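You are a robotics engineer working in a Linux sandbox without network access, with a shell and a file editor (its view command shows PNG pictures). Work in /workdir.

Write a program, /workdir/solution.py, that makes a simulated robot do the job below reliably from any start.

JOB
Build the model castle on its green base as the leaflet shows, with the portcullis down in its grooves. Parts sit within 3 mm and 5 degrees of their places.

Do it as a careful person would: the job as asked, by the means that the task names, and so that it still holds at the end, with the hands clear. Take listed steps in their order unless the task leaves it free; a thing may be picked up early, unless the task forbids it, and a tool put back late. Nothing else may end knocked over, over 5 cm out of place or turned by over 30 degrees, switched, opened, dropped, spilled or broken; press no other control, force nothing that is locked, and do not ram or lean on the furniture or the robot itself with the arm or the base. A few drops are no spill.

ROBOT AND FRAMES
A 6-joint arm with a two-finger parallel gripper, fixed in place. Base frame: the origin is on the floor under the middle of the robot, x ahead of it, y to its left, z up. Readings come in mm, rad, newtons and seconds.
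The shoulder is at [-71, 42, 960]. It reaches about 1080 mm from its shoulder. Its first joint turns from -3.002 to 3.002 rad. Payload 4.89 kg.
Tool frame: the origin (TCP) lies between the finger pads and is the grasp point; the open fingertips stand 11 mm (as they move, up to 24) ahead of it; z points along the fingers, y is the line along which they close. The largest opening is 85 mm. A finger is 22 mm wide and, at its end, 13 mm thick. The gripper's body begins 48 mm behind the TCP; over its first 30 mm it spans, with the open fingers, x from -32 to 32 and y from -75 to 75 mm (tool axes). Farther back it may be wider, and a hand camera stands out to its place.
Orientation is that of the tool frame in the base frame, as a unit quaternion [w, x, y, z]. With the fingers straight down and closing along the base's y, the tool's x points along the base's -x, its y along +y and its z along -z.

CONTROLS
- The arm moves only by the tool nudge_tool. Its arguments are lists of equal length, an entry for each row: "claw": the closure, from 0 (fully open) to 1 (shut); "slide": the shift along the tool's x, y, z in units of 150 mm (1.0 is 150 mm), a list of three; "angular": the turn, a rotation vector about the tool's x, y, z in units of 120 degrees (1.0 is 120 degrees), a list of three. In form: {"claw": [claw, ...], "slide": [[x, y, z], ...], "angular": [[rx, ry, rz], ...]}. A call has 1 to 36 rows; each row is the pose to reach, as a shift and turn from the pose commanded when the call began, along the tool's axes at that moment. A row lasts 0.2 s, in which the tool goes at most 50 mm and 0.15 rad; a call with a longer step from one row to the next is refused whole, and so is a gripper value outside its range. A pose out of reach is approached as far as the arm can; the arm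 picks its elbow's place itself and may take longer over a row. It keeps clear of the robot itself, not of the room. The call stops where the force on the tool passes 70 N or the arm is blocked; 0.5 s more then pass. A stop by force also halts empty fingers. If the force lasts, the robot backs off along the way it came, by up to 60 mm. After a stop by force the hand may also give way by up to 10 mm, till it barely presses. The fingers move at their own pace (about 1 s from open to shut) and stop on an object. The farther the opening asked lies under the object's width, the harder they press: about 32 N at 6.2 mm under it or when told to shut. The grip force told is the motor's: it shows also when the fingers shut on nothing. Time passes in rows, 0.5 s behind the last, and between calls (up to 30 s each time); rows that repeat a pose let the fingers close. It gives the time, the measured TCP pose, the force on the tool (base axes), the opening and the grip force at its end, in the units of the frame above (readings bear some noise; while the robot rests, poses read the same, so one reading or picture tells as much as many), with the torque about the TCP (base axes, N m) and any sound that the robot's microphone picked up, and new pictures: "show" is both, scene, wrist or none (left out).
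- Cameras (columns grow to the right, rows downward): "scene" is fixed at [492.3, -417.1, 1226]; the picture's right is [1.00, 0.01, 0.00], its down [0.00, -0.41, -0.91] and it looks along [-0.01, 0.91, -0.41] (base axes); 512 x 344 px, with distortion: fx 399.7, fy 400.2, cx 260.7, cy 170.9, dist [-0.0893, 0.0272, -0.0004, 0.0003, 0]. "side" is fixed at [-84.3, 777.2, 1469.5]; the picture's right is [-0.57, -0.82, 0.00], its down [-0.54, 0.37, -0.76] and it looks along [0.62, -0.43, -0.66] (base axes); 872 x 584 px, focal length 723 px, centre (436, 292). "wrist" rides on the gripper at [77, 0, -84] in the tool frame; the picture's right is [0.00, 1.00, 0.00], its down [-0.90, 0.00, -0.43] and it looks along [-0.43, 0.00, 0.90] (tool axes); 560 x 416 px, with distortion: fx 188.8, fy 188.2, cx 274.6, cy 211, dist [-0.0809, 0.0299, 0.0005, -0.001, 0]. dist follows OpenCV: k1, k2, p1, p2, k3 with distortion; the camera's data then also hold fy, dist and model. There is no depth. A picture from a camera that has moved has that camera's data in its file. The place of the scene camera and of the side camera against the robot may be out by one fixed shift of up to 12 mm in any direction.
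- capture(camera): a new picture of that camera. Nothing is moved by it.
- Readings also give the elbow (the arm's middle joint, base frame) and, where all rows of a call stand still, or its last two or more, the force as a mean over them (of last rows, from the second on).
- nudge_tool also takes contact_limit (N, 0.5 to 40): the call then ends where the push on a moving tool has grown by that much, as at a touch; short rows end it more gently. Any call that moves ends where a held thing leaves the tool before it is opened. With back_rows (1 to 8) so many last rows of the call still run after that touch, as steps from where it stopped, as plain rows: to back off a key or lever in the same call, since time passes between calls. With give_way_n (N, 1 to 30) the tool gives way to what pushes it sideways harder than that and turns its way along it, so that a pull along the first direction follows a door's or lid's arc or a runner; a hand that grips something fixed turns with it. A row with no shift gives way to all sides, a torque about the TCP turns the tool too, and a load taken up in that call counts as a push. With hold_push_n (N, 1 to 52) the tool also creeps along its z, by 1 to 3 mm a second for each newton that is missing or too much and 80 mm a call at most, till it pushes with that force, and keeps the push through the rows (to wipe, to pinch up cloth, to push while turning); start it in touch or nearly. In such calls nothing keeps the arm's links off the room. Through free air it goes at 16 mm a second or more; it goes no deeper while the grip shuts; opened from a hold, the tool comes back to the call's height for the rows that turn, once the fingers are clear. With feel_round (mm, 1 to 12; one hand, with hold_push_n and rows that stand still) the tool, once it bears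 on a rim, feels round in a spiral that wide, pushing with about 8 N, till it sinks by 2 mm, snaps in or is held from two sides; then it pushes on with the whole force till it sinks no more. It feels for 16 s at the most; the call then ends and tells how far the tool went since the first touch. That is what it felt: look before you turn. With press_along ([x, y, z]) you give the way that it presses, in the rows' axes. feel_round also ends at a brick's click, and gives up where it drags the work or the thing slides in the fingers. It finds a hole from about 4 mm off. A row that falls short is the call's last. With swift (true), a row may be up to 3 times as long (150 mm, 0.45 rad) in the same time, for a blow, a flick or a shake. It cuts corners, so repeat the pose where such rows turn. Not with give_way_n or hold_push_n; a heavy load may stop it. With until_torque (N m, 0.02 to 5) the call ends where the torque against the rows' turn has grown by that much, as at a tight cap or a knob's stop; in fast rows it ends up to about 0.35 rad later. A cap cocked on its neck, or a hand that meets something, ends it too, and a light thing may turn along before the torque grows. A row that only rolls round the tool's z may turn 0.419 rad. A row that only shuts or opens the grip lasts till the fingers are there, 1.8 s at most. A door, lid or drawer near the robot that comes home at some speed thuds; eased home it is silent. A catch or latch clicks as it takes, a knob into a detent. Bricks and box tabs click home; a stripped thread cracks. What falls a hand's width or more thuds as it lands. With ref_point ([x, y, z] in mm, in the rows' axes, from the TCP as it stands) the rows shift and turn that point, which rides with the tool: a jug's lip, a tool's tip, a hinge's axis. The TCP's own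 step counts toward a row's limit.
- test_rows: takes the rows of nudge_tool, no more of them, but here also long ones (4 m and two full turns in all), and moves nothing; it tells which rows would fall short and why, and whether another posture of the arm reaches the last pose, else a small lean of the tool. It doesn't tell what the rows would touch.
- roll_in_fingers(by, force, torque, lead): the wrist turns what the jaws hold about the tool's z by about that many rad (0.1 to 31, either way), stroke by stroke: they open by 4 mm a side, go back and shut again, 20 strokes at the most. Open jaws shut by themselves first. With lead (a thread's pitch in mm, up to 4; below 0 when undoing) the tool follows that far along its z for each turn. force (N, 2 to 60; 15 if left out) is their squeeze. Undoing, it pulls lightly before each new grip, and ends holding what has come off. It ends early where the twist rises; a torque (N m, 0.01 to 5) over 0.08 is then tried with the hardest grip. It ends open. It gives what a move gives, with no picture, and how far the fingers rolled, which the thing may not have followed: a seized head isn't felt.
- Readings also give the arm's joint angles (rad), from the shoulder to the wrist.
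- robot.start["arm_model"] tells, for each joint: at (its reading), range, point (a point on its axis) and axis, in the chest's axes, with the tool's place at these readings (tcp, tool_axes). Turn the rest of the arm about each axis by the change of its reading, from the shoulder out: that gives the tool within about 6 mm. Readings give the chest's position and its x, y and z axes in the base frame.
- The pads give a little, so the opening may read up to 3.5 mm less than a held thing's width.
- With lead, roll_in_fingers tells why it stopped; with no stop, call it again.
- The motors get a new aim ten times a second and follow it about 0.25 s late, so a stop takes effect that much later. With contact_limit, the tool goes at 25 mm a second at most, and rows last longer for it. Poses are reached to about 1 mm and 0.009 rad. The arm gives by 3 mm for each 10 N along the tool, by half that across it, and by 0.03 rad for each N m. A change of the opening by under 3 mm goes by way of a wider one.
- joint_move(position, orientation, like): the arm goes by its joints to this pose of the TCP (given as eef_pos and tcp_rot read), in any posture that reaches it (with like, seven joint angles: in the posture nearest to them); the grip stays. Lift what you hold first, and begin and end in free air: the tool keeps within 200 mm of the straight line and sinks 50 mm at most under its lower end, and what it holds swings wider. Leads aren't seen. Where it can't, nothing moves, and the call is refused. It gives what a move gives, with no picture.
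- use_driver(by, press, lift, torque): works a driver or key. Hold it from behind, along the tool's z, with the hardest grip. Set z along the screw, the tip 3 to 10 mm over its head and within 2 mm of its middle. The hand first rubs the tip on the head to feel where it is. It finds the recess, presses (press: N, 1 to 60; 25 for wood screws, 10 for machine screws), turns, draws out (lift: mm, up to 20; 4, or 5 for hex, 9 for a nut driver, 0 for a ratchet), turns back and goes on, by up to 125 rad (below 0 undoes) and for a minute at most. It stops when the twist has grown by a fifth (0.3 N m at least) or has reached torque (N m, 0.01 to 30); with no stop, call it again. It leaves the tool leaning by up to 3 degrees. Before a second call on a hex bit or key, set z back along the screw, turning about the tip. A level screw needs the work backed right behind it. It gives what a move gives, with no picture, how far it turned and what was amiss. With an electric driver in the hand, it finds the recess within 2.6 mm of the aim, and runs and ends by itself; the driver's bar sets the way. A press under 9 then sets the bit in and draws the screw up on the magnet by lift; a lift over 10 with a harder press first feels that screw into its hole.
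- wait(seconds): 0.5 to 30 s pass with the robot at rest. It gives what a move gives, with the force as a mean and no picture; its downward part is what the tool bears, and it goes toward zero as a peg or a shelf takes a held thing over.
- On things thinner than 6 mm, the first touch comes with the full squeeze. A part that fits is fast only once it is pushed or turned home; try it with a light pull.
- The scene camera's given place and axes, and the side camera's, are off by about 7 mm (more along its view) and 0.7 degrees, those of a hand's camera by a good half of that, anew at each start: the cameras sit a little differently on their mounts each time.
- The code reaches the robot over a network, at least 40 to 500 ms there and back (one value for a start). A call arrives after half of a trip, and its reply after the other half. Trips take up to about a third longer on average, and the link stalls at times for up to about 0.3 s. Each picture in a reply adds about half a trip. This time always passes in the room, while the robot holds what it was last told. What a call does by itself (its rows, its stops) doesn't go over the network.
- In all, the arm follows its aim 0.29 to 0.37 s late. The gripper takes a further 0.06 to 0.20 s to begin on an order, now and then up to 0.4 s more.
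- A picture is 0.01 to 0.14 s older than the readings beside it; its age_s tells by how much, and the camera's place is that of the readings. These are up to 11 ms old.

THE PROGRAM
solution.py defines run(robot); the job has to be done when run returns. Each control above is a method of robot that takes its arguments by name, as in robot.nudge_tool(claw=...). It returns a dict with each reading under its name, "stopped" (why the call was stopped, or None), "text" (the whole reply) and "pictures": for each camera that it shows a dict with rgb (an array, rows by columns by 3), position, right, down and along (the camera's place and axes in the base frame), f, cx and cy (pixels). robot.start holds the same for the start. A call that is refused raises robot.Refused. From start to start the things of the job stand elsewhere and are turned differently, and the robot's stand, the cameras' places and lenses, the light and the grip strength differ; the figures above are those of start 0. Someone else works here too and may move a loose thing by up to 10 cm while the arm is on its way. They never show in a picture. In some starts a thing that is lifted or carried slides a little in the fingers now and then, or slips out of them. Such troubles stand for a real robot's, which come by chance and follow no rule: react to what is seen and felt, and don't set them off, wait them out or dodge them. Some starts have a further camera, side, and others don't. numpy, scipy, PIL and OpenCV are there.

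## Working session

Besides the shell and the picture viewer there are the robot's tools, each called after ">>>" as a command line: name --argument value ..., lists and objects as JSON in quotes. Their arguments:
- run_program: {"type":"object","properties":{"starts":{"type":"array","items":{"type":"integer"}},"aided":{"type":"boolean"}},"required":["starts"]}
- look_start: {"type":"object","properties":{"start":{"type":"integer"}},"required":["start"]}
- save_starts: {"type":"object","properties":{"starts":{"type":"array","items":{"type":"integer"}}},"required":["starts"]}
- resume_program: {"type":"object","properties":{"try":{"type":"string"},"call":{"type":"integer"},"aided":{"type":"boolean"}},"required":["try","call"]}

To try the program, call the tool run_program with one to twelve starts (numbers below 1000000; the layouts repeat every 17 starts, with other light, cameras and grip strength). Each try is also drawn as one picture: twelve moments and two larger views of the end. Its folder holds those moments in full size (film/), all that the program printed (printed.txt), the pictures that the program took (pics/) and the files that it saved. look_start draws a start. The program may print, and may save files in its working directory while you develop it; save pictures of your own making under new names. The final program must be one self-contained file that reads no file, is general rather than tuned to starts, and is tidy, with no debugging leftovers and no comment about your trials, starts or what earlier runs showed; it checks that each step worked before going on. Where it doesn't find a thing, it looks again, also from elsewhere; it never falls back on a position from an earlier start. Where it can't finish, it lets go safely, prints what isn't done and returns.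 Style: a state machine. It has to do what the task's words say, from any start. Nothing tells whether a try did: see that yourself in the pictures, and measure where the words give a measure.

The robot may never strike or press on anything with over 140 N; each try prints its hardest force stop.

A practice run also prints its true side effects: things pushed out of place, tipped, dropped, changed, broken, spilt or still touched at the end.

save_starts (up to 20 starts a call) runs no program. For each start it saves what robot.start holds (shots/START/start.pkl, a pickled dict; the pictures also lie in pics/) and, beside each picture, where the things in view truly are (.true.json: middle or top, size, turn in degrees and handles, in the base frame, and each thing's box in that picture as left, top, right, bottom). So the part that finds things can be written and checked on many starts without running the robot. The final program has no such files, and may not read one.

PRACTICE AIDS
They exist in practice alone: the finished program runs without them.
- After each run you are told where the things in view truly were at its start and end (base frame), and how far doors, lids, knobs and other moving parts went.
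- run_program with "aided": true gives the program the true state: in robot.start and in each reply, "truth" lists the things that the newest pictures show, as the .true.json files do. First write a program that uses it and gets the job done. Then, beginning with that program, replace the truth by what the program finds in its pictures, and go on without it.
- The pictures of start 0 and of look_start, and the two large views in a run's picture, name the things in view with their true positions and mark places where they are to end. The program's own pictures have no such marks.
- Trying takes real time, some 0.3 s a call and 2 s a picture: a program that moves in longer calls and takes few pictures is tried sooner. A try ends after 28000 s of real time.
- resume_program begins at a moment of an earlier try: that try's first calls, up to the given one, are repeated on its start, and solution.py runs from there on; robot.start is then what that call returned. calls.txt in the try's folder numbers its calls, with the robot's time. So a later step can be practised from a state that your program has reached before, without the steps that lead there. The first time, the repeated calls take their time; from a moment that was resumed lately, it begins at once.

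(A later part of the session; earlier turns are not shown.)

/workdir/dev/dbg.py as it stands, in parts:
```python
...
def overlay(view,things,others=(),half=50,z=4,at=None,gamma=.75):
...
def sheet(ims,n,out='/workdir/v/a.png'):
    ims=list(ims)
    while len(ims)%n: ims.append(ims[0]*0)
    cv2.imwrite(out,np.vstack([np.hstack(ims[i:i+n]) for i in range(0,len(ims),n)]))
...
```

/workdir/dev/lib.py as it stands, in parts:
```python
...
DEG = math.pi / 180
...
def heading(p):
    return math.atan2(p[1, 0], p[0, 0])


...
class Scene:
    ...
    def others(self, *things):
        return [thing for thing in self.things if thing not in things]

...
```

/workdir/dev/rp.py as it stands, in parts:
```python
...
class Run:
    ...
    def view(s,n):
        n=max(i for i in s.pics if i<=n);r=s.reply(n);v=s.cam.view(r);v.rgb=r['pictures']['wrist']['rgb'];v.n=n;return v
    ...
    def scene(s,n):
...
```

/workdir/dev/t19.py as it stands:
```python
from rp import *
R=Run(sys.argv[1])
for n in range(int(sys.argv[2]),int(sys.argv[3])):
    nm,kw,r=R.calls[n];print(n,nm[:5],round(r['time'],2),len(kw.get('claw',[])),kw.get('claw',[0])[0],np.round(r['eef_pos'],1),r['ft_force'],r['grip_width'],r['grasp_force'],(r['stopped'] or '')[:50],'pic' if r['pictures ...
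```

```bash
cd /workdir/dev; python3 sm.py 015 16 | cut -c1-170
```

```text
== 015_start11 cpu 154 calls 550 | The castle is built.
   [145] GRASP long wall: no grasp stopped in row 1: the force on the tool changed by as much as was asked; the commanded pose now lies on the row's line, as far along as
   [149] SEARCH long wall
   [149] SEARCH long wall: confirm long wall 180 450 [(0, 637), (0, 637), (180, 450), (180, 450), (90, 86), (90, 39)]
   [307] RELEASE portcullis: NOTE off portcullis 0.82 [-0.7 1. 3.4] 1.7
   [415] RELEASE short drum: placed short drum 0.88 [-0.3 0.3 0. ] 2.3
   [438] RELEASE short drum: placed short drum 0.88 [ 0.8 0.6 -0.1] 2.2
   [464] RELEASE cone roof: placed cone roof 0.89 [ 0.4 -1.3 0.4] 2.1
   [490] RELEASE cone roof: placed cone roof 0.89 [-0.3 -0.9 0.8] 2.1
== 015_start12 cpu 150 calls 538 | The castle is built.
== 015_start13 cpu 144 calls 544 | The castle is built.
   [483] RELEASE cone roof: placed cone roof 0.9 [-0.5 -1.4 -0.3] 2.4
   [521] CARRY turret: in hand 0.91 [-1.3 -0. -0. ] [ 0.1 -2.6 0. ] 22.8 like 0.76 0.17
== 015_start18 cpu 150 calls 600 | The castle is built.
   [154] CARRY long wall: in hand 0.77 [-1.7 -0.1 0.1] [ 0.1 -3.2 0.1] 25.5 like 0.34 0.41
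   [156] SEAT long wall: in hand 0.80 [-1.7 0.1 0. ] [-0.1 -3.1 0.2] 25.0 like 0.30 0.37
   [156] SEAT long wall: over [-0.6 0.6 8.9] STOP
   [206] RELEASE long wall: 8 tries
   [275] CARRY gate pier: SLID 0.73 [-2.3 -0. 5.5] [-0.1 -2.4 0.7] 24.6 like 0.17 0.45
   [283] SEARCH gate pier
   [502] RELEASE short drum: placed short drum 0.84 [0.9 0.9 0.2] 2.3
== 015_start25 cpu 175 calls 561 | The castle is built.
   [57] RELEASE keep: placed keep 0.82 [0.7 1.6 1.4] 3.5
   [71] LIFT tall drum: SLID 0.47 [ 0.7 0.1 15.6] [-0.2 -0. -0. ] 35.0 like 0.03 0.12
   [75] SEARCH tall drum
   [199] RELEASE long wall: placed long wall 0.67 [-0.1 -0.1 2.2] 0.9
   [271] RELEASE gate pier: placed gate pier 0.81 [-0.2 -0.4 2.2] 1.3
   [298] RELEASE gate pier: placed gate pier 0.8 [ 0.8 -0.1 2.4] 1.2
   [328] RELEASE portcullis: placed portcullis 0.8 [ 1. -0.5 2.6] 0.6
== 015_start31 cpu 58 calls 137 | Stopped, since there is no way to take hold of the tall drum. Not built in: tall drum, lon
   [122] GRASP tall drum: follow 0.42 0.2 0.0 col 0.0 bare 0.62
   [122] GRASP tall drum: no grasp None [ 0. 0. -1.8]
   [129] SEARCH tall drum
   [129] SEARCH tall drum: confirm tall drum 0 221 [(0, 221), (0, 221), (0, 221), (0, 221), (90, 31), (90, 30)]
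== 015_start7 cpu 133 calls 568 | The castle is built.
   [486] RELEASE cone roof: placed cone roof 0.9 [ 0. -1.6 0.6] 2.8
   [511] RELEASE cone roof: placed cone roof 0.89 [-0.6 -0.9 1. ] 2.1
== 015_start8 cpu 164 calls 561 | The castle is built.
   [122] RELEASE tall drum: 3 tries
   [122] RELEASE tall drum: TRUTH red cone roof [15. 25. -1.] tilt 0
   [146] RELEASE tall drum: TRUTH red cone roof [15. 25. -1.] tilt 0
   [169] RELEASE tall drum: TRUTH red cone roof [15. 25. -1.] tilt 0
   [193] RELEASE long wall: TRUTH red cone roof [15. 25. -1.] tilt 0
   [220] RELEASE short wall: TRUTH red cone roof [15. 25. -1.] tilt 0
   [220] RELEASE short wall: placed short wall 0.58 [ 0.2 -0. 1.5] 0.5
   [248] RELEASE short wall: TRUTH red cone roof [15. 25. -1.] tilt 0
   [272] RELEASE gate pier: TRUTH red cone roof [15. 25. -1.] tilt 0
   [296] RELEASE gate pier: TRUTH red cone roof [15. 25. -1.] tilt 0
   [296] RELEASE gate pier: placed gate pier 0.78 [ 0.4 -0.2 2.1] 0.6
   [302] SEARCH portcullis
   [302] SEARCH portcullis: confirm cone roof 0 254 [(0, 254), (0, 254), (0, 254), (0, 254), (122, 149), (122, 134)]
   [363] RELEASE lintel: placed lintel 0.59 [0. 0.3 1.5] 0.8
   [431] RELEASE short drum: placed short drum 0.84 [ 0.4 -0.5 -0.8] 2.1
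   [524] RELEASE keep roof: placed keep roof 0.71 [-0. 1.1 1.9] 2.9
   ... 1 more
```

```bash
cd /workdir/dev; grep -A7 '^\[144\]\|^\[143\]' ../runs/015_start11/out.txt | head -14| cut -c1-250; python3 t19.py 015_start11 144 150 | cut -c1-150; grep -A12 INSPECT ../runs/015_start25/out.txt | cut -c1-100; cat > t30.py <<'E'
from rp import *
R=Run('015_start11');S=R.scene(145);p=S.part
print(p.middle,[ (t['name'],t['centre'],t.get('yaw')) for t in R.calls[150][2].get('truth',[]) if 'long' in t['name']],heading(p.pose)/DEG)
ns=[n for n in R.pics if 144<n<158][:4]
sheet([overlay(R.view(n),[p],S.others(p),half=100,z=2) for n in ns],4)
E
python3 t30.py
```

```text
[144] 331s PLAN tall drum
  errand [ 90. 259.   0.] cost 9.0 open 36 lean 0 
[144] 331s APPROACH long wall
  follow 0.71 0.2 0.0 col 0.88 bare 0.0
[145] 336s GRASP long wall
  no grasp stopped in row 1: the force on the tool changed by as much as was asked; the commanded pose now lies on the row's line, as far along as the tool got [ 0.6 -0.8 -4.9]
[149] 343s SEARCH long wall
  confirm long wall 180 450 [(0, 637), (0, 637), (180, 450), (180, 450), (90, 86), (90, 39)]
  search [] 
[155] 357s PLAN long wall
144 nudge 331.1 5 0.2705882352941177 [581.3 183.1 866.2] [0.1, -0.7, 0.4] 62.4 0.1  pic []
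145 nudge 336.0 13 0.5764705882352941 [702.6 438.8 847.3] [-0.4, -0.2, 0.2] 36.3 0.2  pic []
146 nudge 338.2 1 0.5764705882352941 [702.  439.6 814.2] [-0.8, -0.2, 0.2] 36.3 0.0   []
147 nudge 339.1 1 0.5764705882352941 [703.2 439.6 810.2] [0.4, -0.2, 0.5] 36.3 0.0   []
148 nudge 341.1 1 0.5764705882352941 [701.5 440.6 784.8] [0.3, 0.1, 0.2] 36.3 0.0 stopped in row 1: the force on the tool changed by  []
149 nudge 342.6 4 0.5764705882352941 [701.5 441.6 853.8] [0.1, 0.5, 0.7] 36.3 0.2   []
[554] 1193s INSPECT None
  castle 0.73 [ 0.4 -0.1] -0.0
  placed long wall 0.68 [ 0.6  0.4 -0. ] 0.5
  placed short wall 0.69 [ 0.3  0.7 -0.7] 0.7
  placed short wall 0.68 [0.4 0.8 0. ] 0.8
  placed lintel 0.68 [-0.1 -0.2  0.4] 1.5
  placed battlement 0.69 [-0.3  0.1  0.9] 2.0
  placed battlement 0.65 [0.2 0.2 0.7] 1.8
  placed cone roof 0.88 [-0.1 -0.4  1.1] 0.3
  placed cone roof 0.85 [0.  0.4 0.4] 0.9
  placed turret 0.88 [ 0.2 -0.2  0.1] 0.4
cpu 175 calls 561
[731.12189372 405.48730265 760.40598691] [('long castle wall', [731.0, 405.0, 761.0], 130.0)] -49.77218035899566
```

View /workdir/v/a.png

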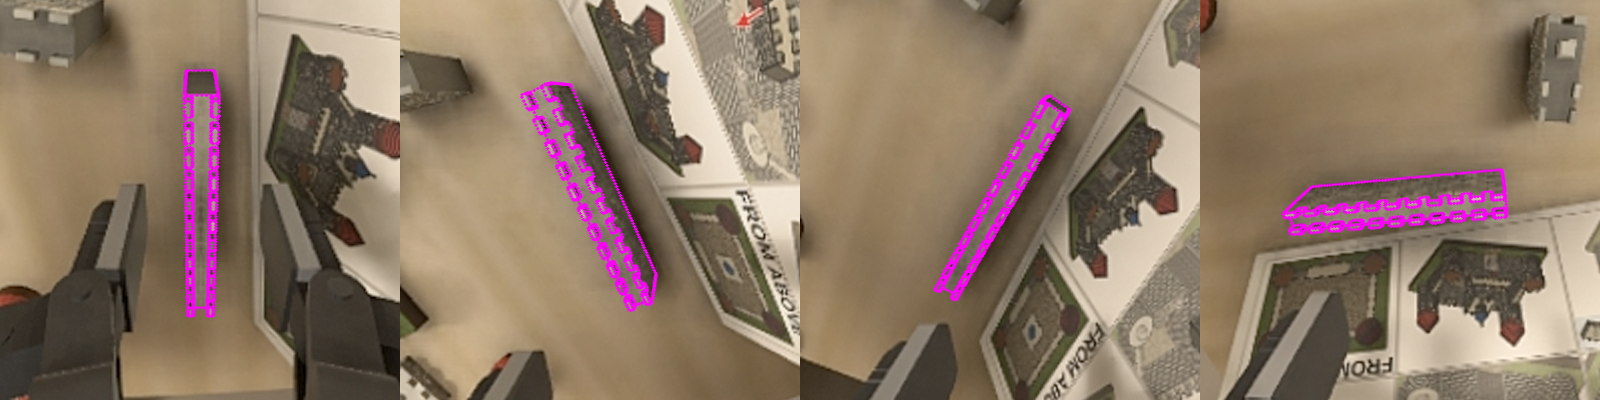

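```bash
cd /workdir/dev; wc -l src/*; cat src/00_head* src/10_shapes* src/20_kit*
```

```text
   83 src/00_head.py
  142 src/10_shapes.py
  104 src/20_kit.py
  155 src/30_view.py
   87 src/35_chart.py
  128 src/40_arm.py
  147 src/45_hand.py
   71 src/50_base.py
  188 src/55_find.py
  133 src/60_scene.py
  237 src/65_plan.py
  371 src/70_job.py
 1846 total
"""Builds the model castle on its green base, step by step as the leaflet shows.

The hand camera is calibrated on the base, every part is found by fitting its 3D model to the
edges in several pictures, and a state machine then fetches, seats and checks the parts in turn.
Lengths are in mm, angles in rad, forces in N; poses are 4 x 4 matrices in the robot's base frame.
"""
import math
from collections import Counter
from dataclasses import dataclass, field
from enum import Enum
from functools import lru_cache
from itertools import product
from operator import attrgetter

import cv2
import numpy as np
from scipy.fft import fft2, ifft2, next_fast_len
from scipy.spatial.transform import Rotation

UP, LEVEL = np.array([0.0, 0.0, 1.0]), np.array([1.0, 1.0, 0.0])
DEG = math.pi / 180


# ---------------------------------------------------------------- geometry

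def unit(v):
    return v / np.maximum(np.linalg.norm(v, axis=-1, keepdims=True), 1e-9)


def wrap(angle, period=2 * math.pi):
    return (angle + period / 2) % period - period / 2


def rotation(vector):
    return Rotation.from_rotvec(vector).as_matrix()


def rotation_vector(matrix):
    return Rotation.from_matrix(matrix).as_rotvec()


def pose(position=(0, 0, 0), axes=np.eye(3)):
    result = np.eye(4)
    result[:3, :3], result[:3, 3] = axes, position
    return result


def upright(x, y, z, yaw=0.0):
    return pose((x, y, z), rotation(UP * yaw))


def inverse(p):
    return pose(-p[:3, :3].T @ p[:3, 3], p[:3, :3].T)


def apply(p, points):
    return np.asarray(points, float) @ p[:3, :3].T + p[:3, 3]


def shifted(p, shift):
    return pose(p[:3, 3] + shift, p[:3, :3])


def turned(p, vector, about):
    """The pose p after a turn by a rotation vector about a point."""
    turn = rotation(vector)
    return pose(turn @ (p[:3, 3] - about) + about, turn @ p[:3, :3])


def heading(p):
    return math.atan2(p[1, 0], p[0, 0])


def tilt(p):
    """The angle between the z axis of p and the upward vertical."""
    return math.acos(np.clip(p[2, 2], -1, 1))


def gap(p, q):
    """The level distance between two poses."""
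    return float(np.linalg.norm(p[:2, 3] - q[:2, 3]))


# ---------------------------------------------------------------- solid models

class Solid:
    """A convex prism or frustum, given by its lower and upper outline (counter-clockwise)."""

    def __init__(self, lower, upper, side, cap, is_round=False):
        self.lower, self.upper, self.side, self.cap, self.is_round = lower, upper, side, cap, is_round
        normals = unit(np.cross(np.roll(lower, -1, 0) - lower, upper - lower))
        offsets = np.r_[(normals * lower).sum(1), upper[0, 2], -lower[0, 2]]
        self.planes = np.c_[np.vstack([normals, UP, -UP]), -offsets]
        self.corners = np.vstack([lower, upper])
        self.is_detail = np.ptp(self.corners, axis=0).max() < 16


def box(length, width, z0, z1, x=0.0, y=0.0, yaw=0.0, taper=0.0, side="stone", cap="pale"):
    def outline(z, inset):
        signs = np.array([[-1, -1, 0], [1, -1, 0], [1, 1, 0], [-1, 1, 0]])
        return apply(upright(x, y, z, yaw), signs * [length / 2 - inset, width / 2 - inset, 0])
    return Solid(outline(z0, 0), outline(z1, taper), side, cap)


def drum(r0, r1, z0, z1, x=0.0, y=0.0, side="stone", cap="pale"):
    count = 24 if r0 > 9 else 12
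    angles = np.arange(count) * 2 * math.pi / count
    ring = np.c_[np.cos(angles), np.sin(angles), np.zeros(count)] * (1 + 3.3 / count ** 2)
    return Solid(ring * r0 + [x, y, z0], ring * r1 + [x, y, z1], side, cap, is_round=True)


def plane_table(solids):
    """The solids' planes, grouped into arrays (solids, planes, 4) by their number."""
    counts = sorted({len(s.planes) for s in solids})
    return [np.array([s.planes for s in solids if len(s.planes) == n], np.float32) for n in counts]


def clearance(table, points):
    """How far each point lies outside the solids (negative inside; a lower bound near corners)."""
    points = np.c_[points, np.ones(len(points))].astype(np.float32).T
    return np.min([(group @ points).max(1).min(0) for group in table], axis=0)


def hidden(table, points, eye):
    """Whether the solids block the line of sight from each point to the eye."""
    start = np.c_[points, np.ones(len(points))].astype(np.float32).T
    blocked = np.zeros(len(points), bool)
    for group in table:
        near = group @ start + 0.12
        far = (group @ np.r_[eye, 1].astype(np.float32))[..., None] + 0.12
        cut = near / np.where(np.abs(near - far) < 1e-6, 1e-6, near - far)
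        enter = np.where(near > 0, np.where(far > 0, 2, cut), 0).max(1)
        leave = np.where(far > 0, cut, 1).min(1)
        blocked |= (enter < leave).any(0)
    return blocked


def along_line(a, b, spacing):
    """Evenly spaced points between a and b, their direction, and the length each stands for."""
    length = np.linalg.norm(b - a)
    count = max(1, round(length / spacing))
    points = a + np.outer((np.arange(count) + 0.5) / count, b - a)
    return points, np.tile(unit(b - a), (count, 1)), np.full(count, length / count)


class Shape:
    """A rigid thing made of solids; its origin is the middle of its foot.

    turn is the smallest turn about z that leaves it as it was (0 for a round thing), and lines
    are painted edges.
    """

    def __init__(self, name, solids, turn=math.pi, lines=(), spacing=2.0):
        self.name, self.solids, self.turn, self.spacing = name, solids, turn, spacing
        self.table = plane_table(solids)
        self.hull = plane_table([s for s in solids if not s.is_detail] or solids)
        self.corners = np.vstack([s.corners for s in solids])
        self.height = self.corners[:, 2].max()
        self.radius = np.linalg.norm(self.corners[:, :2], axis=1).max()
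        self.middle = UP * self.height / 2
        self.reach = np.linalg.norm(self.corners - self.middle, axis=1).max()
        self.creases = self._creases(lines)
        self.skin, self.skin_normal, self.skin_material = self._skin()

    def _creases(self, lines):
        """Points, directions and weights along the edges where the surface really bends."""
        pieces = []
        for s in self.solids:
            ends = [(ring[i - 1], ring[i]) for ring in (s.lower, s.upper) for i in range(len(ring))]
            ends += [] if s.is_round else list(zip(s.lower, s.upper))
            for a, b in ends:
                points, ways, lengths = along_line(a, b, self.spacing)
                pieces.append((points, ways, lengths * (0.5 if s.is_detail else 1.0)))
        points, ways, weights = map(np.concatenate, zip(*pieces))
        first = unit(np.cross(ways, [0.31, 0.57, 0.76]))
        second = np.cross(ways, first)
        inside = np.mean([clearance(self.table, points + 0.35 * (first * math.cos(a) + second * math.sin(a))) < 0
                          for a in np.arange(16) * math.pi / 8], axis=0)
        bends = (np.abs(inside - 0.5) > 0.1) & (inside < 0.9)
        pieces = [(points[bends], ways[bends], weights[bends])]
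        pieces += [along_line(np.array(a, float), np.array(b, float), self.spacing) for a, b in lines]
        return tuple(map(np.concatenate, zip(*pieces)))

    def _skin(self):
        """Points spread over the outer surface, with their normals and materials."""
        pieces, step = [], 2 * self.spacing
        for s in self.solids:
            for i in range(len(s.lower)):
                for low, high in zip(*(self._across(ring[i - 1], ring[i], s.lower, i) for ring in (s.lower, s.upper))):
                    pieces.append((along_line(low, high, step)[0], s.planes[(i - 1) % len(s.lower), :3], s.side))
            for ring, normal, material in ((s.upper, UP, s.cap), (s.lower, -UP, s.side)):
                low, high = ring.min(0), ring.max(0)
                grid = np.array([(x, y, low[2]) for x in along_line(low, high * [1, 0, 0] + low * [0, 1, 1], step)[0][:, 0]
                                 for y in along_line(low, high * [0, 1, 0] + low * [1, 0, 1], step)[0][:, 1]])
                pieces.append((grid[clearance([s.planes[None]], grid) < 0.01], normal, material))
        points = np.vstack([p for p, _, _ in pieces])
        normals = np.vstack([np.tile(n, (len(p), 1)) for p, n, _ in pieces])
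        materials = np.concatenate([np.full(len(p), m, "U8") for p, _, m in pieces])
        outer = clearance(self.table, points + 0.2 * normals) > 0
        return points[outer], normals[outer], materials[outer]

    def _across(self, a, b, lower, i):
        count = max(1, round(np.linalg.norm(lower[i] - lower[i - 1]) / (2 * self.spacing)))
        return a + np.outer((np.arange(count) + 0.5) / count, b - a)

    def edges(self, eye):
        """The edges seen from an eye (in the shape's frame), with the outlines of round solids."""
        pieces = [self.creases]
        for s in self.solids:
            if not s.is_round or s.is_detail:
                continue
            low, high = s.lower.mean(0), s.upper.mean(0)
            r0, r1 = (np.linalg.norm(ring[0] - ring.mean(0)) * 0.9943 for ring in (s.lower, s.upper))
            off = eye - low
            cosine = (r0 + (r1 - r0) * off[2] / (high - low)[2]) / max(np.linalg.norm(off[:2]), 1e-6)
            if abs(cosine) < 1:
                for sign in (-1, 1):
                    angle = math.atan2(off[1], off[0]) + sign * math.acos(cosine)
                    out = np.array([math.cos(angle), math.sin(angle), 0])
                    pieces.append(along_line(low + r0 * out, high + r1 * out, self.spacing))
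        points, ways, weights = map(np.concatenate, zip(*pieces))
        seen = ~hidden(self.table, points + 0.3 * unit(eye - points), eye)
        return points[seen], ways[seen], weights[seen]


# ---------------------------------------------------------------- the kit

def merlons(xs, ys, z, yaw=0.0):
    return [box(7, 3, z, z + 6, x, y, yaw) for x in xs for y in ys]


def round_peg(z, x=0.0, y=0.0):
    return drum(7, 6, z, z + 7, x, y, side="pale")


def flat_peg(length, width, z, x=0.0, y=0.0, yaw=0.0):
    return box(length, width, z, z + 7, x, y, yaw, taper=0.8, side="pale")


def wall(name, length, count):
    return Shape(name, [box(length, 14, 0, 36)] + merlons(np.linspace(-1, 1, count) * (length / 2 - 4), (-5.5, 5.5), 36))


PLATE = 18.0  # height of the base's plate
YARD = [(-16, -88), (-16, -59.5), (-85, -59.5), (-85, 59.5), (85, 59.5), (85, -59.5), (16, -59.5), (16, -88)]
BASE = Shape("base", [box(230, 180, 0, PLATE, taper=0.85, side="dark", cap="lawn"), flat_peg(12, 12, PLATE, 0, 4),
                      flat_peg(17, 7, PLATE, 0, 60)]
             + [round_peg(PLATE, x, y) for x in (-85, 85) for y in (-60, 60)]
             + [flat_peg(17, 7, PLATE, x, -60) for x in (-42, 42)]
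             + [flat_peg(7, 17, PLATE, x, 0) for x in (-85, 85)],
             turn=2 * math.pi, spacing=2.5,
             lines=[((*a, PLATE), (*b, PLATE)) for a, b in zip(YARD, YARD[1:])])
KEEP = Shape("keep", [box(42, 42, 0, 70, cap="slate"), flat_peg(12, 12, 70)], turn=math.pi / 2)
TALL_DRUM = Shape("tall drum", [drum(20, 20, 0, 50), round_peg(50)], turn=0)
SHORT_DRUM = Shape("short drum", [drum(20, 20, 0, 22), drum(20.6, 20.6, 22, 26.5, side="red", cap="red"),
                                  drum(19.6, 19.6, 26.5, 28, side="pale"), round_peg(28)], turn=0)
LONG_WALL = wall("long wall", 128, 11)
SHORT_WALL = wall("short wall", 78, 6)
PIER = Shape("gate pier", [box(44, 18, 0, 48, 2, cap="slate"), flat_peg(8, 8, 48, -10)]
             + [box(4, 6, 0, 48, -22, y, side="pale") for y in (-6, 6)] + merlons((8.5, 20.5), (-7.5, 7.5), 48),
             turn=2 * math.pi)
PORTCULLIS = Shape("portcullis", [box(38, 4, 0, 47, side="dark", cap="dark")])
HOLDER_FLOOR = 3.0
HOLDER = Shape("portcullis holder", [box(50, 13, 0, 13, 0, y, side="wood", cap="wood") for y in (-9.5, 9.5)])
PORTCULLIS_IN_HOLDER = Shape("portcullis in its holder",
                             [box(38, 4, HOLDER_FLOOR, HOLDER_FLOOR + 47, side="dark", cap="dark")] + HOLDER.solids)
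LINTEL = Shape("lintel", [box(80, 24, 0, 20)] + merlons(np.linspace(-36, 36, 7), (-10.5, 10.5), 20))
BATTLEMENT = Shape("battlement", [drum(22, 22.5, 0, 11, cap="stone"), drum(19.5, 19.5, 11, 11.5, side="brown", cap="brown")]
                   + [box(3, 8.5, 11, 19, 20.3 * math.cos(a), 20.3 * math.sin(a), a) for a in np.arange(8) * math.pi / 4],
                   turn=math.pi / 4)
CONE = Shape("cone roof", [drum(19.5, 21, 0, 9, side="dark", cap="red"), drum(22, 0.5, 9, 43, side="red", cap="red")], turn=0)
ROOF = Shape("keep roof", [box(48, 48, 0, 13), drum(4, 3, 13, 20, side="pale")]
             + merlons((-20.5, -6.8, 6.8, 20.5), (-22.5, 22.5), 13) + merlons((-22.5, 22.5), (-7, 7), 13, math.pi / 2),
             turn=math.pi / 2)
TURRET = Shape("turret", [drum(10.8, 10.8, 0, 24.5), drum(11.2, 0.5, 24.5, 43, side="blue", cap="blue"),
                          drum(1.2, 1.5, 43, 49, side="gold", cap="gold")], turn=0)
LEAFLET = Shape("leaflet", [Solid(np.array([(-422.0, 0, 0), (0, 0, 0), (0, 145, 0), (-422, 145, 0)]),
                                  np.array([(-422.0, 140, 263), (0, 140, 263), (0, 145, 263), (-422, 145, 263)]), "pale", "pale")],
                spacing=10)

# The turns (rotation vectors, in degrees) by which each part may lie fallen.
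SIDE, END, HEAD = (90, 0, 0), (0, 90, 0), (180, 0, 0)
FALLS = {KEEP: [SIDE], TALL_DRUM: [SIDE], SHORT_DRUM: [SIDE, HEAD], LONG_WALL: [SIDE, END, HEAD], SHORT_WALL: [SIDE, END, HEAD],
         PIER: [SIDE, (-90, 0, 0), END, (0, -90, 0), HEAD], PORTCULLIS: [SIDE], LINTEL: [SIDE, END, HEAD],
         BATTLEMENT: [SIDE, HEAD], CONE: [(122.3, 0, 0)], ROOF: [SIDE, END, HEAD], TURRET: [SIDE]}


def resting(shape, axes):
    """The pose at which the shape, with these axes, touches the table and has its middle over the origin."""
    return pose(-(axes @ shape.middle) * LEVEL - UP * (shape.corners @ axes[2]).min(), axes)


@dataclass(eq=False)
class Slot:
    """A part's place on the base, or on the parts of other slots.

    The part sinks in by depth, and is kept aside from its neighbours by via till it is that low.
    It may be let go once it is no more than slack over its seat.
    """
    shape: Shape
    seat: np.ndarray
    on: tuple = ()
    via: tuple = (0, 0, 0)
    depth: float = 7.0
    slack: float = 2.4
    part: "Thing" = None


def castle_plan():
    """The places of all parts, in the leaflet's order; the gate faces the base's -y."""
    def at(x, y, z, yaw=0):
        return upright(x, y, PLATE + z, yaw * DEG)

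    def atop(shape, slot, height):
        return Slot(shape, shifted(slot.seat, UP * height), on=(slot,))
    sides = (-1, 1)
    keep = Slot(KEEP, at(0, 4, 0))
    rear, front = ([Slot(TALL_DRUM, at(85 * side, y, 0)) for side in sides] for y in (60, -60))
    walls = [Slot(LONG_WALL, at(0, 60, 0), via=(0, 19, 0))]
    walls += [Slot(SHORT_WALL, at(85 * side, 0, 0, 90), via=(19 * side, 0, 0)) for side in sides]
    piers = tuple(Slot(PIER, at(40 * side, -60, 0, 90 - 90 * side), via=(-4 * side, 0, 0)) for side in sides)
    gate = [Slot(PORTCULLIS, at(0, -60, 0), on=piers, depth=48, slack=12), Slot(LINTEL, at(0, -60, 48), on=piers)]
    battlements = [atop(BATTLEMENT, tower, 50) for tower in front]
    short_drums = [atop(SHORT_DRUM, tower, 50) for tower in rear]
    cones = [atop(CONE, short, 28) for short in short_drums]
    roof = atop(ROOF, keep, 70)
    return [keep, *rear, *front, *walls, *piers, *gate, *battlements, *short_drums, *cones, roof, atop(TURRET, roof, 13)]
```

```bash
cd /workdir/dev; cat src/40_arm* src/45_hand*
```

```text
# ---------------------------------------------------------------- the arm

FIRST_AXIS = np.array([60.0, 0.0, 960.0])  # where the arm's first two axes meet
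WRIST_TO_TCP, WRIST_LINK, WRIST_ASIDE = 242.0, 100.0, 133.3
MAX_STRETCH, MAX_ROLL, MAX_LEAN, JOINT_RADIUS = 805.0, 2.92, 56 * DEG, 62.0
FULL_OPENING = 85.0


def downward(position, yaw, lean=(0, 0, 0)):
    """The tool's pose with its fingers down and its x axis along yaw, leaned by a rotation vector."""
    c, s = math.cos(yaw), math.sin(yaw)
    return pose(position, rotation(lean) @ np.array([[c, s, 0], [s, -c, 0], [0, 0, -1]]))


def yaw_and_lean(tool):
    axis = np.cross(-UP, tool[:3, 2])
    lean = unit(axis) * math.atan2(np.linalg.norm(axis), -tool[2, 2])
    ahead = rotation(-lean) @ tool[:3, 0]
    return math.atan2(ahead[1], ahead[0]), lean


def posture(tool):
    """The arm's stretch, the angles of its first and last joints, and its wrist's two bends."""
    wrist = tool[:3, 3] - WRIST_TO_TCP * tool[:3, 2] - FIRST_AXIS
    swing = math.atan2(wrist[1], wrist[0]) - math.asin(min(1.0, WRIST_ASIDE / math.hypot(*wrist[:2])))
    outward = np.array([math.cos(swing), math.sin(swing), 0])
    link = unit(np.cross(tool[:3, 2], np.cross(UP, outward)))
    bend = wrist - WRIST_LINK * link
    roll = math.atan2(link @ tool[:3, 1], -link @ tool[:3, 0])
    return math.hypot(bend @ outward, bend[2]), swing, roll, FIRST_AXIS + np.array([wrist, bend])


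def reachable(tool):
    stretch, _, roll, _ = posture(tool)
    return 250 < stretch < MAX_STRETCH and abs(roll) < MAX_ROLL


def within_reach(tool):
    """The pose, drawn in toward the robot till the arm reaches it."""
    while posture(tool)[0] > MAX_STRETCH - 5 and gap(tool, pose(FIRST_AXIS)) > 400:
        tool = shifted(tool, -4 * unit((tool[:3, 3] - FIRST_AXIS) * LEVEL))
    return tool


def between(start, end, stride=45.0):
    """Poses from start to end, a row apart; the hand turns the way that its last joint allows."""
    (yaw, lean), (end_yaw, end_lean) = yaw_and_lean(start), yaw_and_lean(end)
    (_, swing, roll, _), (_, end_swing, end_roll, _) = posture(start), posture(end)
    turn = (end_swing - end_roll) - (swing - roll)
    turn += wrap(end_yaw - yaw - turn)
    shift = end[:3, 3] - start[:3, 3]
    count = max(1, math.ceil(np.linalg.norm(shift) / stride), math.ceil(math.hypot(turn, *(end_lean - lean)) / 0.135))
    return [downward(start[:3, 3] + shift * t, yaw + turn * t, lean + (end_lean - lean) * t)
            for t in np.arange(1, count + 1) / count]


def angle_between(p, q):
    return float(np.linalg.norm(rotation_vector(p[:3, :3].T @ q[:3, :3])))


def corner(before, here, after):
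    """How far a pose lies off the line between its neighbours."""
    return float(np.linalg.norm(np.cross(here[:3, 3] - before[:3, 3], unit(after[:3, 3] - before[:3, 3]))))


def claw_for(opening):
    return float(np.clip(1 - opening / FULL_OPENING, 0, 1))


class Arm:
    """The arm and its gripper. Moves are reckoned from the measured pose, so errors don't add up."""

    def __init__(self, robot):
        self.robot, self.claw = robot, 0.0
        self.note(robot.start)

    def note(self, reply):
        w, x, y, z = reply["tcp_rot"]
        self.pose = pose(reply["eef_pos"], Rotation.from_quat([x, y, z, w]).as_matrix())
        self.force, self.opening, self.squeeze = np.array(reply["ft_force"]), reply["grip_width"], reply["grasp_force"]
        self.stopped, self.reply = reply["stopped"], reply

    def send(self, poses, **options):
        """One call that takes the tool through these poses; turns finer than the readings are left out."""
        steps = [inverse(self.pose) @ p for p in poses]
        turns = np.array([rotation_vector(step[:3, :3]) for step in steps])
        turns *= np.abs(turns).max() > 0.22 * DEG
        self.note(self.robot.nudge_tool(claw=[self.claw] * len(steps), slide=[(s[:3, 3] / 150).tolist() for s in steps],
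                                        angular=(turns / (120 * DEG)).tolist(), **{"show": "none", **options}))

    def move(self, *goals, stride=45.0, rest=0, **options):
        """Goes through the goals in straight lines, and returns whether nothing stopped it."""
        fine, poses = [self.pose], [self.pose]
        for goal in goals:
            fine += between(fine[-1], goal, stride)
        for here, ahead in zip(fine[1:], fine[2:] + [None]):
            if ahead is None or len(between(poses[-1], ahead, stride)) > 1 or corner(poses[-1], here, ahead) > 2:
                poses.append(here)
        poses = poses[1:] + poses[-1:] * rest
        while poses:
            count = next((i for i, p in enumerate(poses) if i == 34 or angle_between(self.pose, p) > 2.8), len(poses))
            if count < len(poses) and len(poses) - count <= rest:
                count -= 2
            self.send(poses[:count], **{**options, **({"show": "none"} if count < len(poses) else {})})
            poses = poses[count:]
            if self.stopped:
                return False
        return True

    def miss(self, goal, point=(0, 0, 0)):
        """How far a point that rides with the tool still has to go."""
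        return apply(goal, point) - apply(self.pose, point)

    def settle(self, goal, within=0.6, point=(0, 0, 0), tries=6, **options):
        """Creeps up on the goal, and returns whether nothing stopped it."""
        for _ in range(tries):
            miss, askew = self.miss(goal, point), angle_between(goal, self.pose) > 0.5 * DEG
            if np.linalg.norm(miss * [1, 1, 0.5]) < within and not askew:
                break
            if not self.move(shifted(goal, -0.1 * miss) if askew else shifted(self.pose, 0.9 * miss), **options):
                return False
        return True

    def set_opening(self, width):
        self.claw = claw_for(width)
        self.send([self.pose] * 2)


# ---------------------------------------------------------------- the hand and its camera

MAT_COLOUR = (-0.16, -0.19)


def tip_ahead(opening):
    """How far the fingertips stand ahead of the TCP."""
    return math.sqrt(57.5 ** 2 - (opening / 2 - 5.7) ** 2) - 33


def hand_blocks(opening):
    """The hand as convex blocks, each a half width along the tool's x and a profile in its y and z."""
    face, tip = opening / 2, tip_ahead(opening)
    swing = 0.7 - math.asin((face - 5.7) / 57.5)
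    y, z = 30.6 + 31.7 * math.cos(swing - 0.12), -83.5 + 31.7 * math.sin(swing - 0.12)
    finger = [(11, [(face, tip), (face + 13, tip), (face + 13, tip - 38), (face, tip - 38)]),
              (13.5, [(face + 5, tip - 22), (face + 14, tip - 22), (face + 31, tip - 46), (face + 31, tip - 57), (face + 2, tip - 50)]),
              (19.5, [(face + 2, tip - 39), (face + 14, tip - 41), (20, -80), (6, -76)]),
              (11, [(face + 20, tip - 51), (face + 31, tip - 47), (y + 7, z + 4), (y + 7, z - 7), (30, -90)])]
    palm = [(32, [(-24, -56), (24, -56), (43, -80), (43, -150), (-43, -150), (-43, -80)])]
    return [(half, np.array(profile) * [side, 1]) for half, profile in finger for side in (1, -1)] \
        + [(half, np.array(profile, float)) for half, profile in palm]


@lru_cache
def hand_skin(opening):
    """Points over the hand, its camera and the arm's last link, in the tool's frame."""
    points = [(x, y, z) for x in (-64, -50, 50, 68, 85, 102) for y in (-18, 0, 18) for z in (-72, -95, -118)]
    points += [(50 * math.cos(a), 50 * math.sin(a), z) for a in np.arange(12) * math.pi / 6 for z in (-140, -175, -210)]
    for half, profile in hand_blocks(opening):
        rim = np.vstack([profile] + [along_line(a, b, 6)[0][:, :2] for a, b in
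                                     zip(np.c_[profile, profile[:, 0] * 0], np.roll(np.c_[profile, profile[:, 0] * 0], 1, 0))])
        points += [(x, y, z) for x in np.linspace(-half, half, 5) for y, z in rim if z > -115]
    return np.array(points, float)


def bareness(tones, colours):
    """How surely each pixel shows a bare surface: smooth, and of one of these colours."""
    tones = blur(tones, 1.1)
    miss = np.full(tones.shape[:2], 9, np.float32)
    for colour in colours:
        miss = np.minimum(miss, np.hypot(tones[..., 1] - colour[0], 0.7 * (tones[..., 2] - colour[1])))
    ripple = np.sqrt(blur((tones[..., 0] - blur(tones[..., 0], 1.5)) ** 2, 1.5))
    return np.clip((0.13 - miss) / 0.05, 0, 1) * np.clip((0.03 - ripple) / 0.018, 0, 1)


class Camera:
    """The hand camera. Its mount is known roughly at first, and exactly once it is calibrated."""

    def __init__(self, arm):
        self.arm, self.white, self.bare = arm, np.zeros(3, np.float32), []
        self.nominal = self.mount = inverse(arm.pose) @ View(arm.reply["pictures"]["wrist"]).pose

    def view(self, reply):
        """The hand camera's picture in a reply, with the hand masked out."""
        view = View(reply["pictures"]["wrist"])
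        view.tool = pose(reply["eef_pos"], view.pose[:3, :3] @ self.nominal[:3, :3].T)
        view.pose = view.tool @ self.mount
        for half, profile in hand_blocks(reply["grip_width"]):
            profile = np.maximum(profile, [-99, -100])
            rim = np.vstack([profile + (np.roll(profile, 1, 0) - profile) * t for t in (0, 0.33, 0.67)])
            pixels = view.project(apply(view.tool, [(x, y, z) for x in (-half, 0, half) for y, z in rim]))
            cv2.fillConvexPoly(view.clear, cv2.convexHull(np.clip(pixels, -2000, 2000).astype(np.int32)), 0)
        view.tones -= self.white
        view.free = bareness(view.tones, self.bare)
        margin = 17 if self.mount is self.nominal else 7
        view.clear = cv2.erode(view.clear, np.ones((margin, margin), np.uint8))
        return view

    def learn_colours(self, views, base):
        """Takes the base's pegs as white, and the colour round the base as the table's."""
        def colour(points):
            pixels = [view.project(apply(base.pose, points)) for view in views]
            return np.median(np.vstack([sample(v.tones, p)[v.shows(p)] for v, p in zip(views, pixels)]), axis=0)
        white = colour([(x + d, y, PLATE + 7) for x in (-85, 85) for y in (-60, 60) for d in (-2, 0, 2)])
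        table = colour([(x, y, 0) for x in range(-200, 201, 8) for y in range(-90, 180, 8) if abs(x) > 140 or y > 115])
        self.white, self.bare = self.white + white, [(table - white)[1:], MAT_COLOUR]

    def look(self, *goals, **options):
        """Moves through the goals (or stays), and takes a picture at rest."""
        if not self.arm.move(*(goals or [self.arm.pose]), rest=2, show="wrist", **options):
            self.arm.move(self.arm.pose, rest=1, show="wrist")
        return self.view(self.arm.reply)


IN_HAND = np.array([1.0, 0.5, 0.15, 0.01, 0.025, 0.012])  # freedom of a held part, in the tool's axes
SLID_IN_HAND = np.array([2.5, 0.7, 4, 0.015, 0.2, 0.03])


def patterns(view):
    """The picture's grain and its level edges, both freed of light and shade."""
    fine = blur(view.tones[..., 0], 0.7) - blur(view.tones[..., 0], 2.0)
    ledges = cv2.blur(np.linalg.norm(np.gradient(blur(view.tones * np.float32([1, 0.5, 0.5]), 0.7), axis=0), axis=2), (3, 1))
    ledges /= blur(ledges, 3) + 0.012
    return fine / np.sqrt(blur(fine ** 2, 4) + 1e-4), ledges - blur(ledges, 2.5)


class Load:
    """A part in the fingers. It rides with the hand camera, so it looks the same for as long as it doesn't slide."""

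    def __init__(self, arm, part, view):
        self.arm, self.shape, self.width, self.squeeze = arm, part.shape, arm.opening, arm.squeeze
        self.gripped = self.in_hand = inverse(view.tool) @ part.pose
        outline = np.zeros_like(view.clear)
        for solid in part.shape.solids:
            cv2.fillConvexPoly(outline, cv2.convexHull(np.round(view.project(apply(part.pose, solid.corners))).astype(np.int32)), 1)
        masks = cv2.erode(outline, np.ones((5, 5))), cv2.dilate(cv2.erode(outline, np.ones((1, 3))), np.ones((5, 1)))
        self.pixels = [np.argwhere(mask * view.clear > 0)[:, ::-1] for mask in masks]
        self.patterns = [sample(image, pixels) for image, pixels in zip(patterns(view), self.pixels)]

    @property
    def part(self):
        return Thing(self.shape, self.arm.pose @ self.in_hand)

    @property
    def grip(self):
        return Grip(inverse(self.in_hand), self.width)

    @property
    def is_gone(self):
        return self.arm.opening < self.width - min(3.5, 0.6 * self.width)

    def likeness(self, view):
        """How well the part's pattern matches where it was, and at best higher or lower in the picture."""
        if len(self.pixels[0]) < 250:
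            return 1.0, 0.0
        shifts, match = np.arange(-20, 21), 0
        for image, pixels, before in zip(patterns(view), self.pixels, self.patterns):
            now = sample(image, pixels + np.outer(shifts, [0, 1])[:, None])
            match = match + unit(now - now.mean(1, keepdims=True)) @ unit(before - before.mean()) / 2
        return match[abs(shifts) < 2].max(), match[abs(shifts) > 1].max()

    def track(self, view, others):
        """Refits the part to the view, and returns whether it is still held as it was gripped."""
        held, slid = (Thing(self.shape, view.tool @ self.gripped) for _ in range(2))
        frame, (here, elsewhere) = view.tool[:3, :3], self.likeness(view)
        agreement = fit(held, [view], others, IN_HAND, frame, NARROW)
        firm = self.arm.squeeze > 0.6 * self.squeeze and elsewhere < here + 0.17
        if not firm or here < 0.25:
            starts = [shifted(turned(slid.pose, frame[:, 1] * turn, view.tool[:3, 3]), -UP * drop)
                      for drop in (0, -6, 3, 6, 10, 14, 19) for turn in (0, -0.15, 0.15)]
            firm &= best_fit(slid, starts, [view], others, freedom=SLID_IN_HAND, frame=frame) < agreement + 0.1
        self.in_hand = inverse(view.tool) @ (held if firm else slid).pose
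        log("  in hand" if firm else "  SLID", f"{agreement:.2f}", (self.in_hand - self.gripped)[:3, 3].round(1), (rotation_vector((self.in_hand @ inverse(self.gripped))[:3, :3]) / DEG).round(1), self.arm.squeeze, f"like {here:.2f} {elsewhere:.2f}")
        return firm
```

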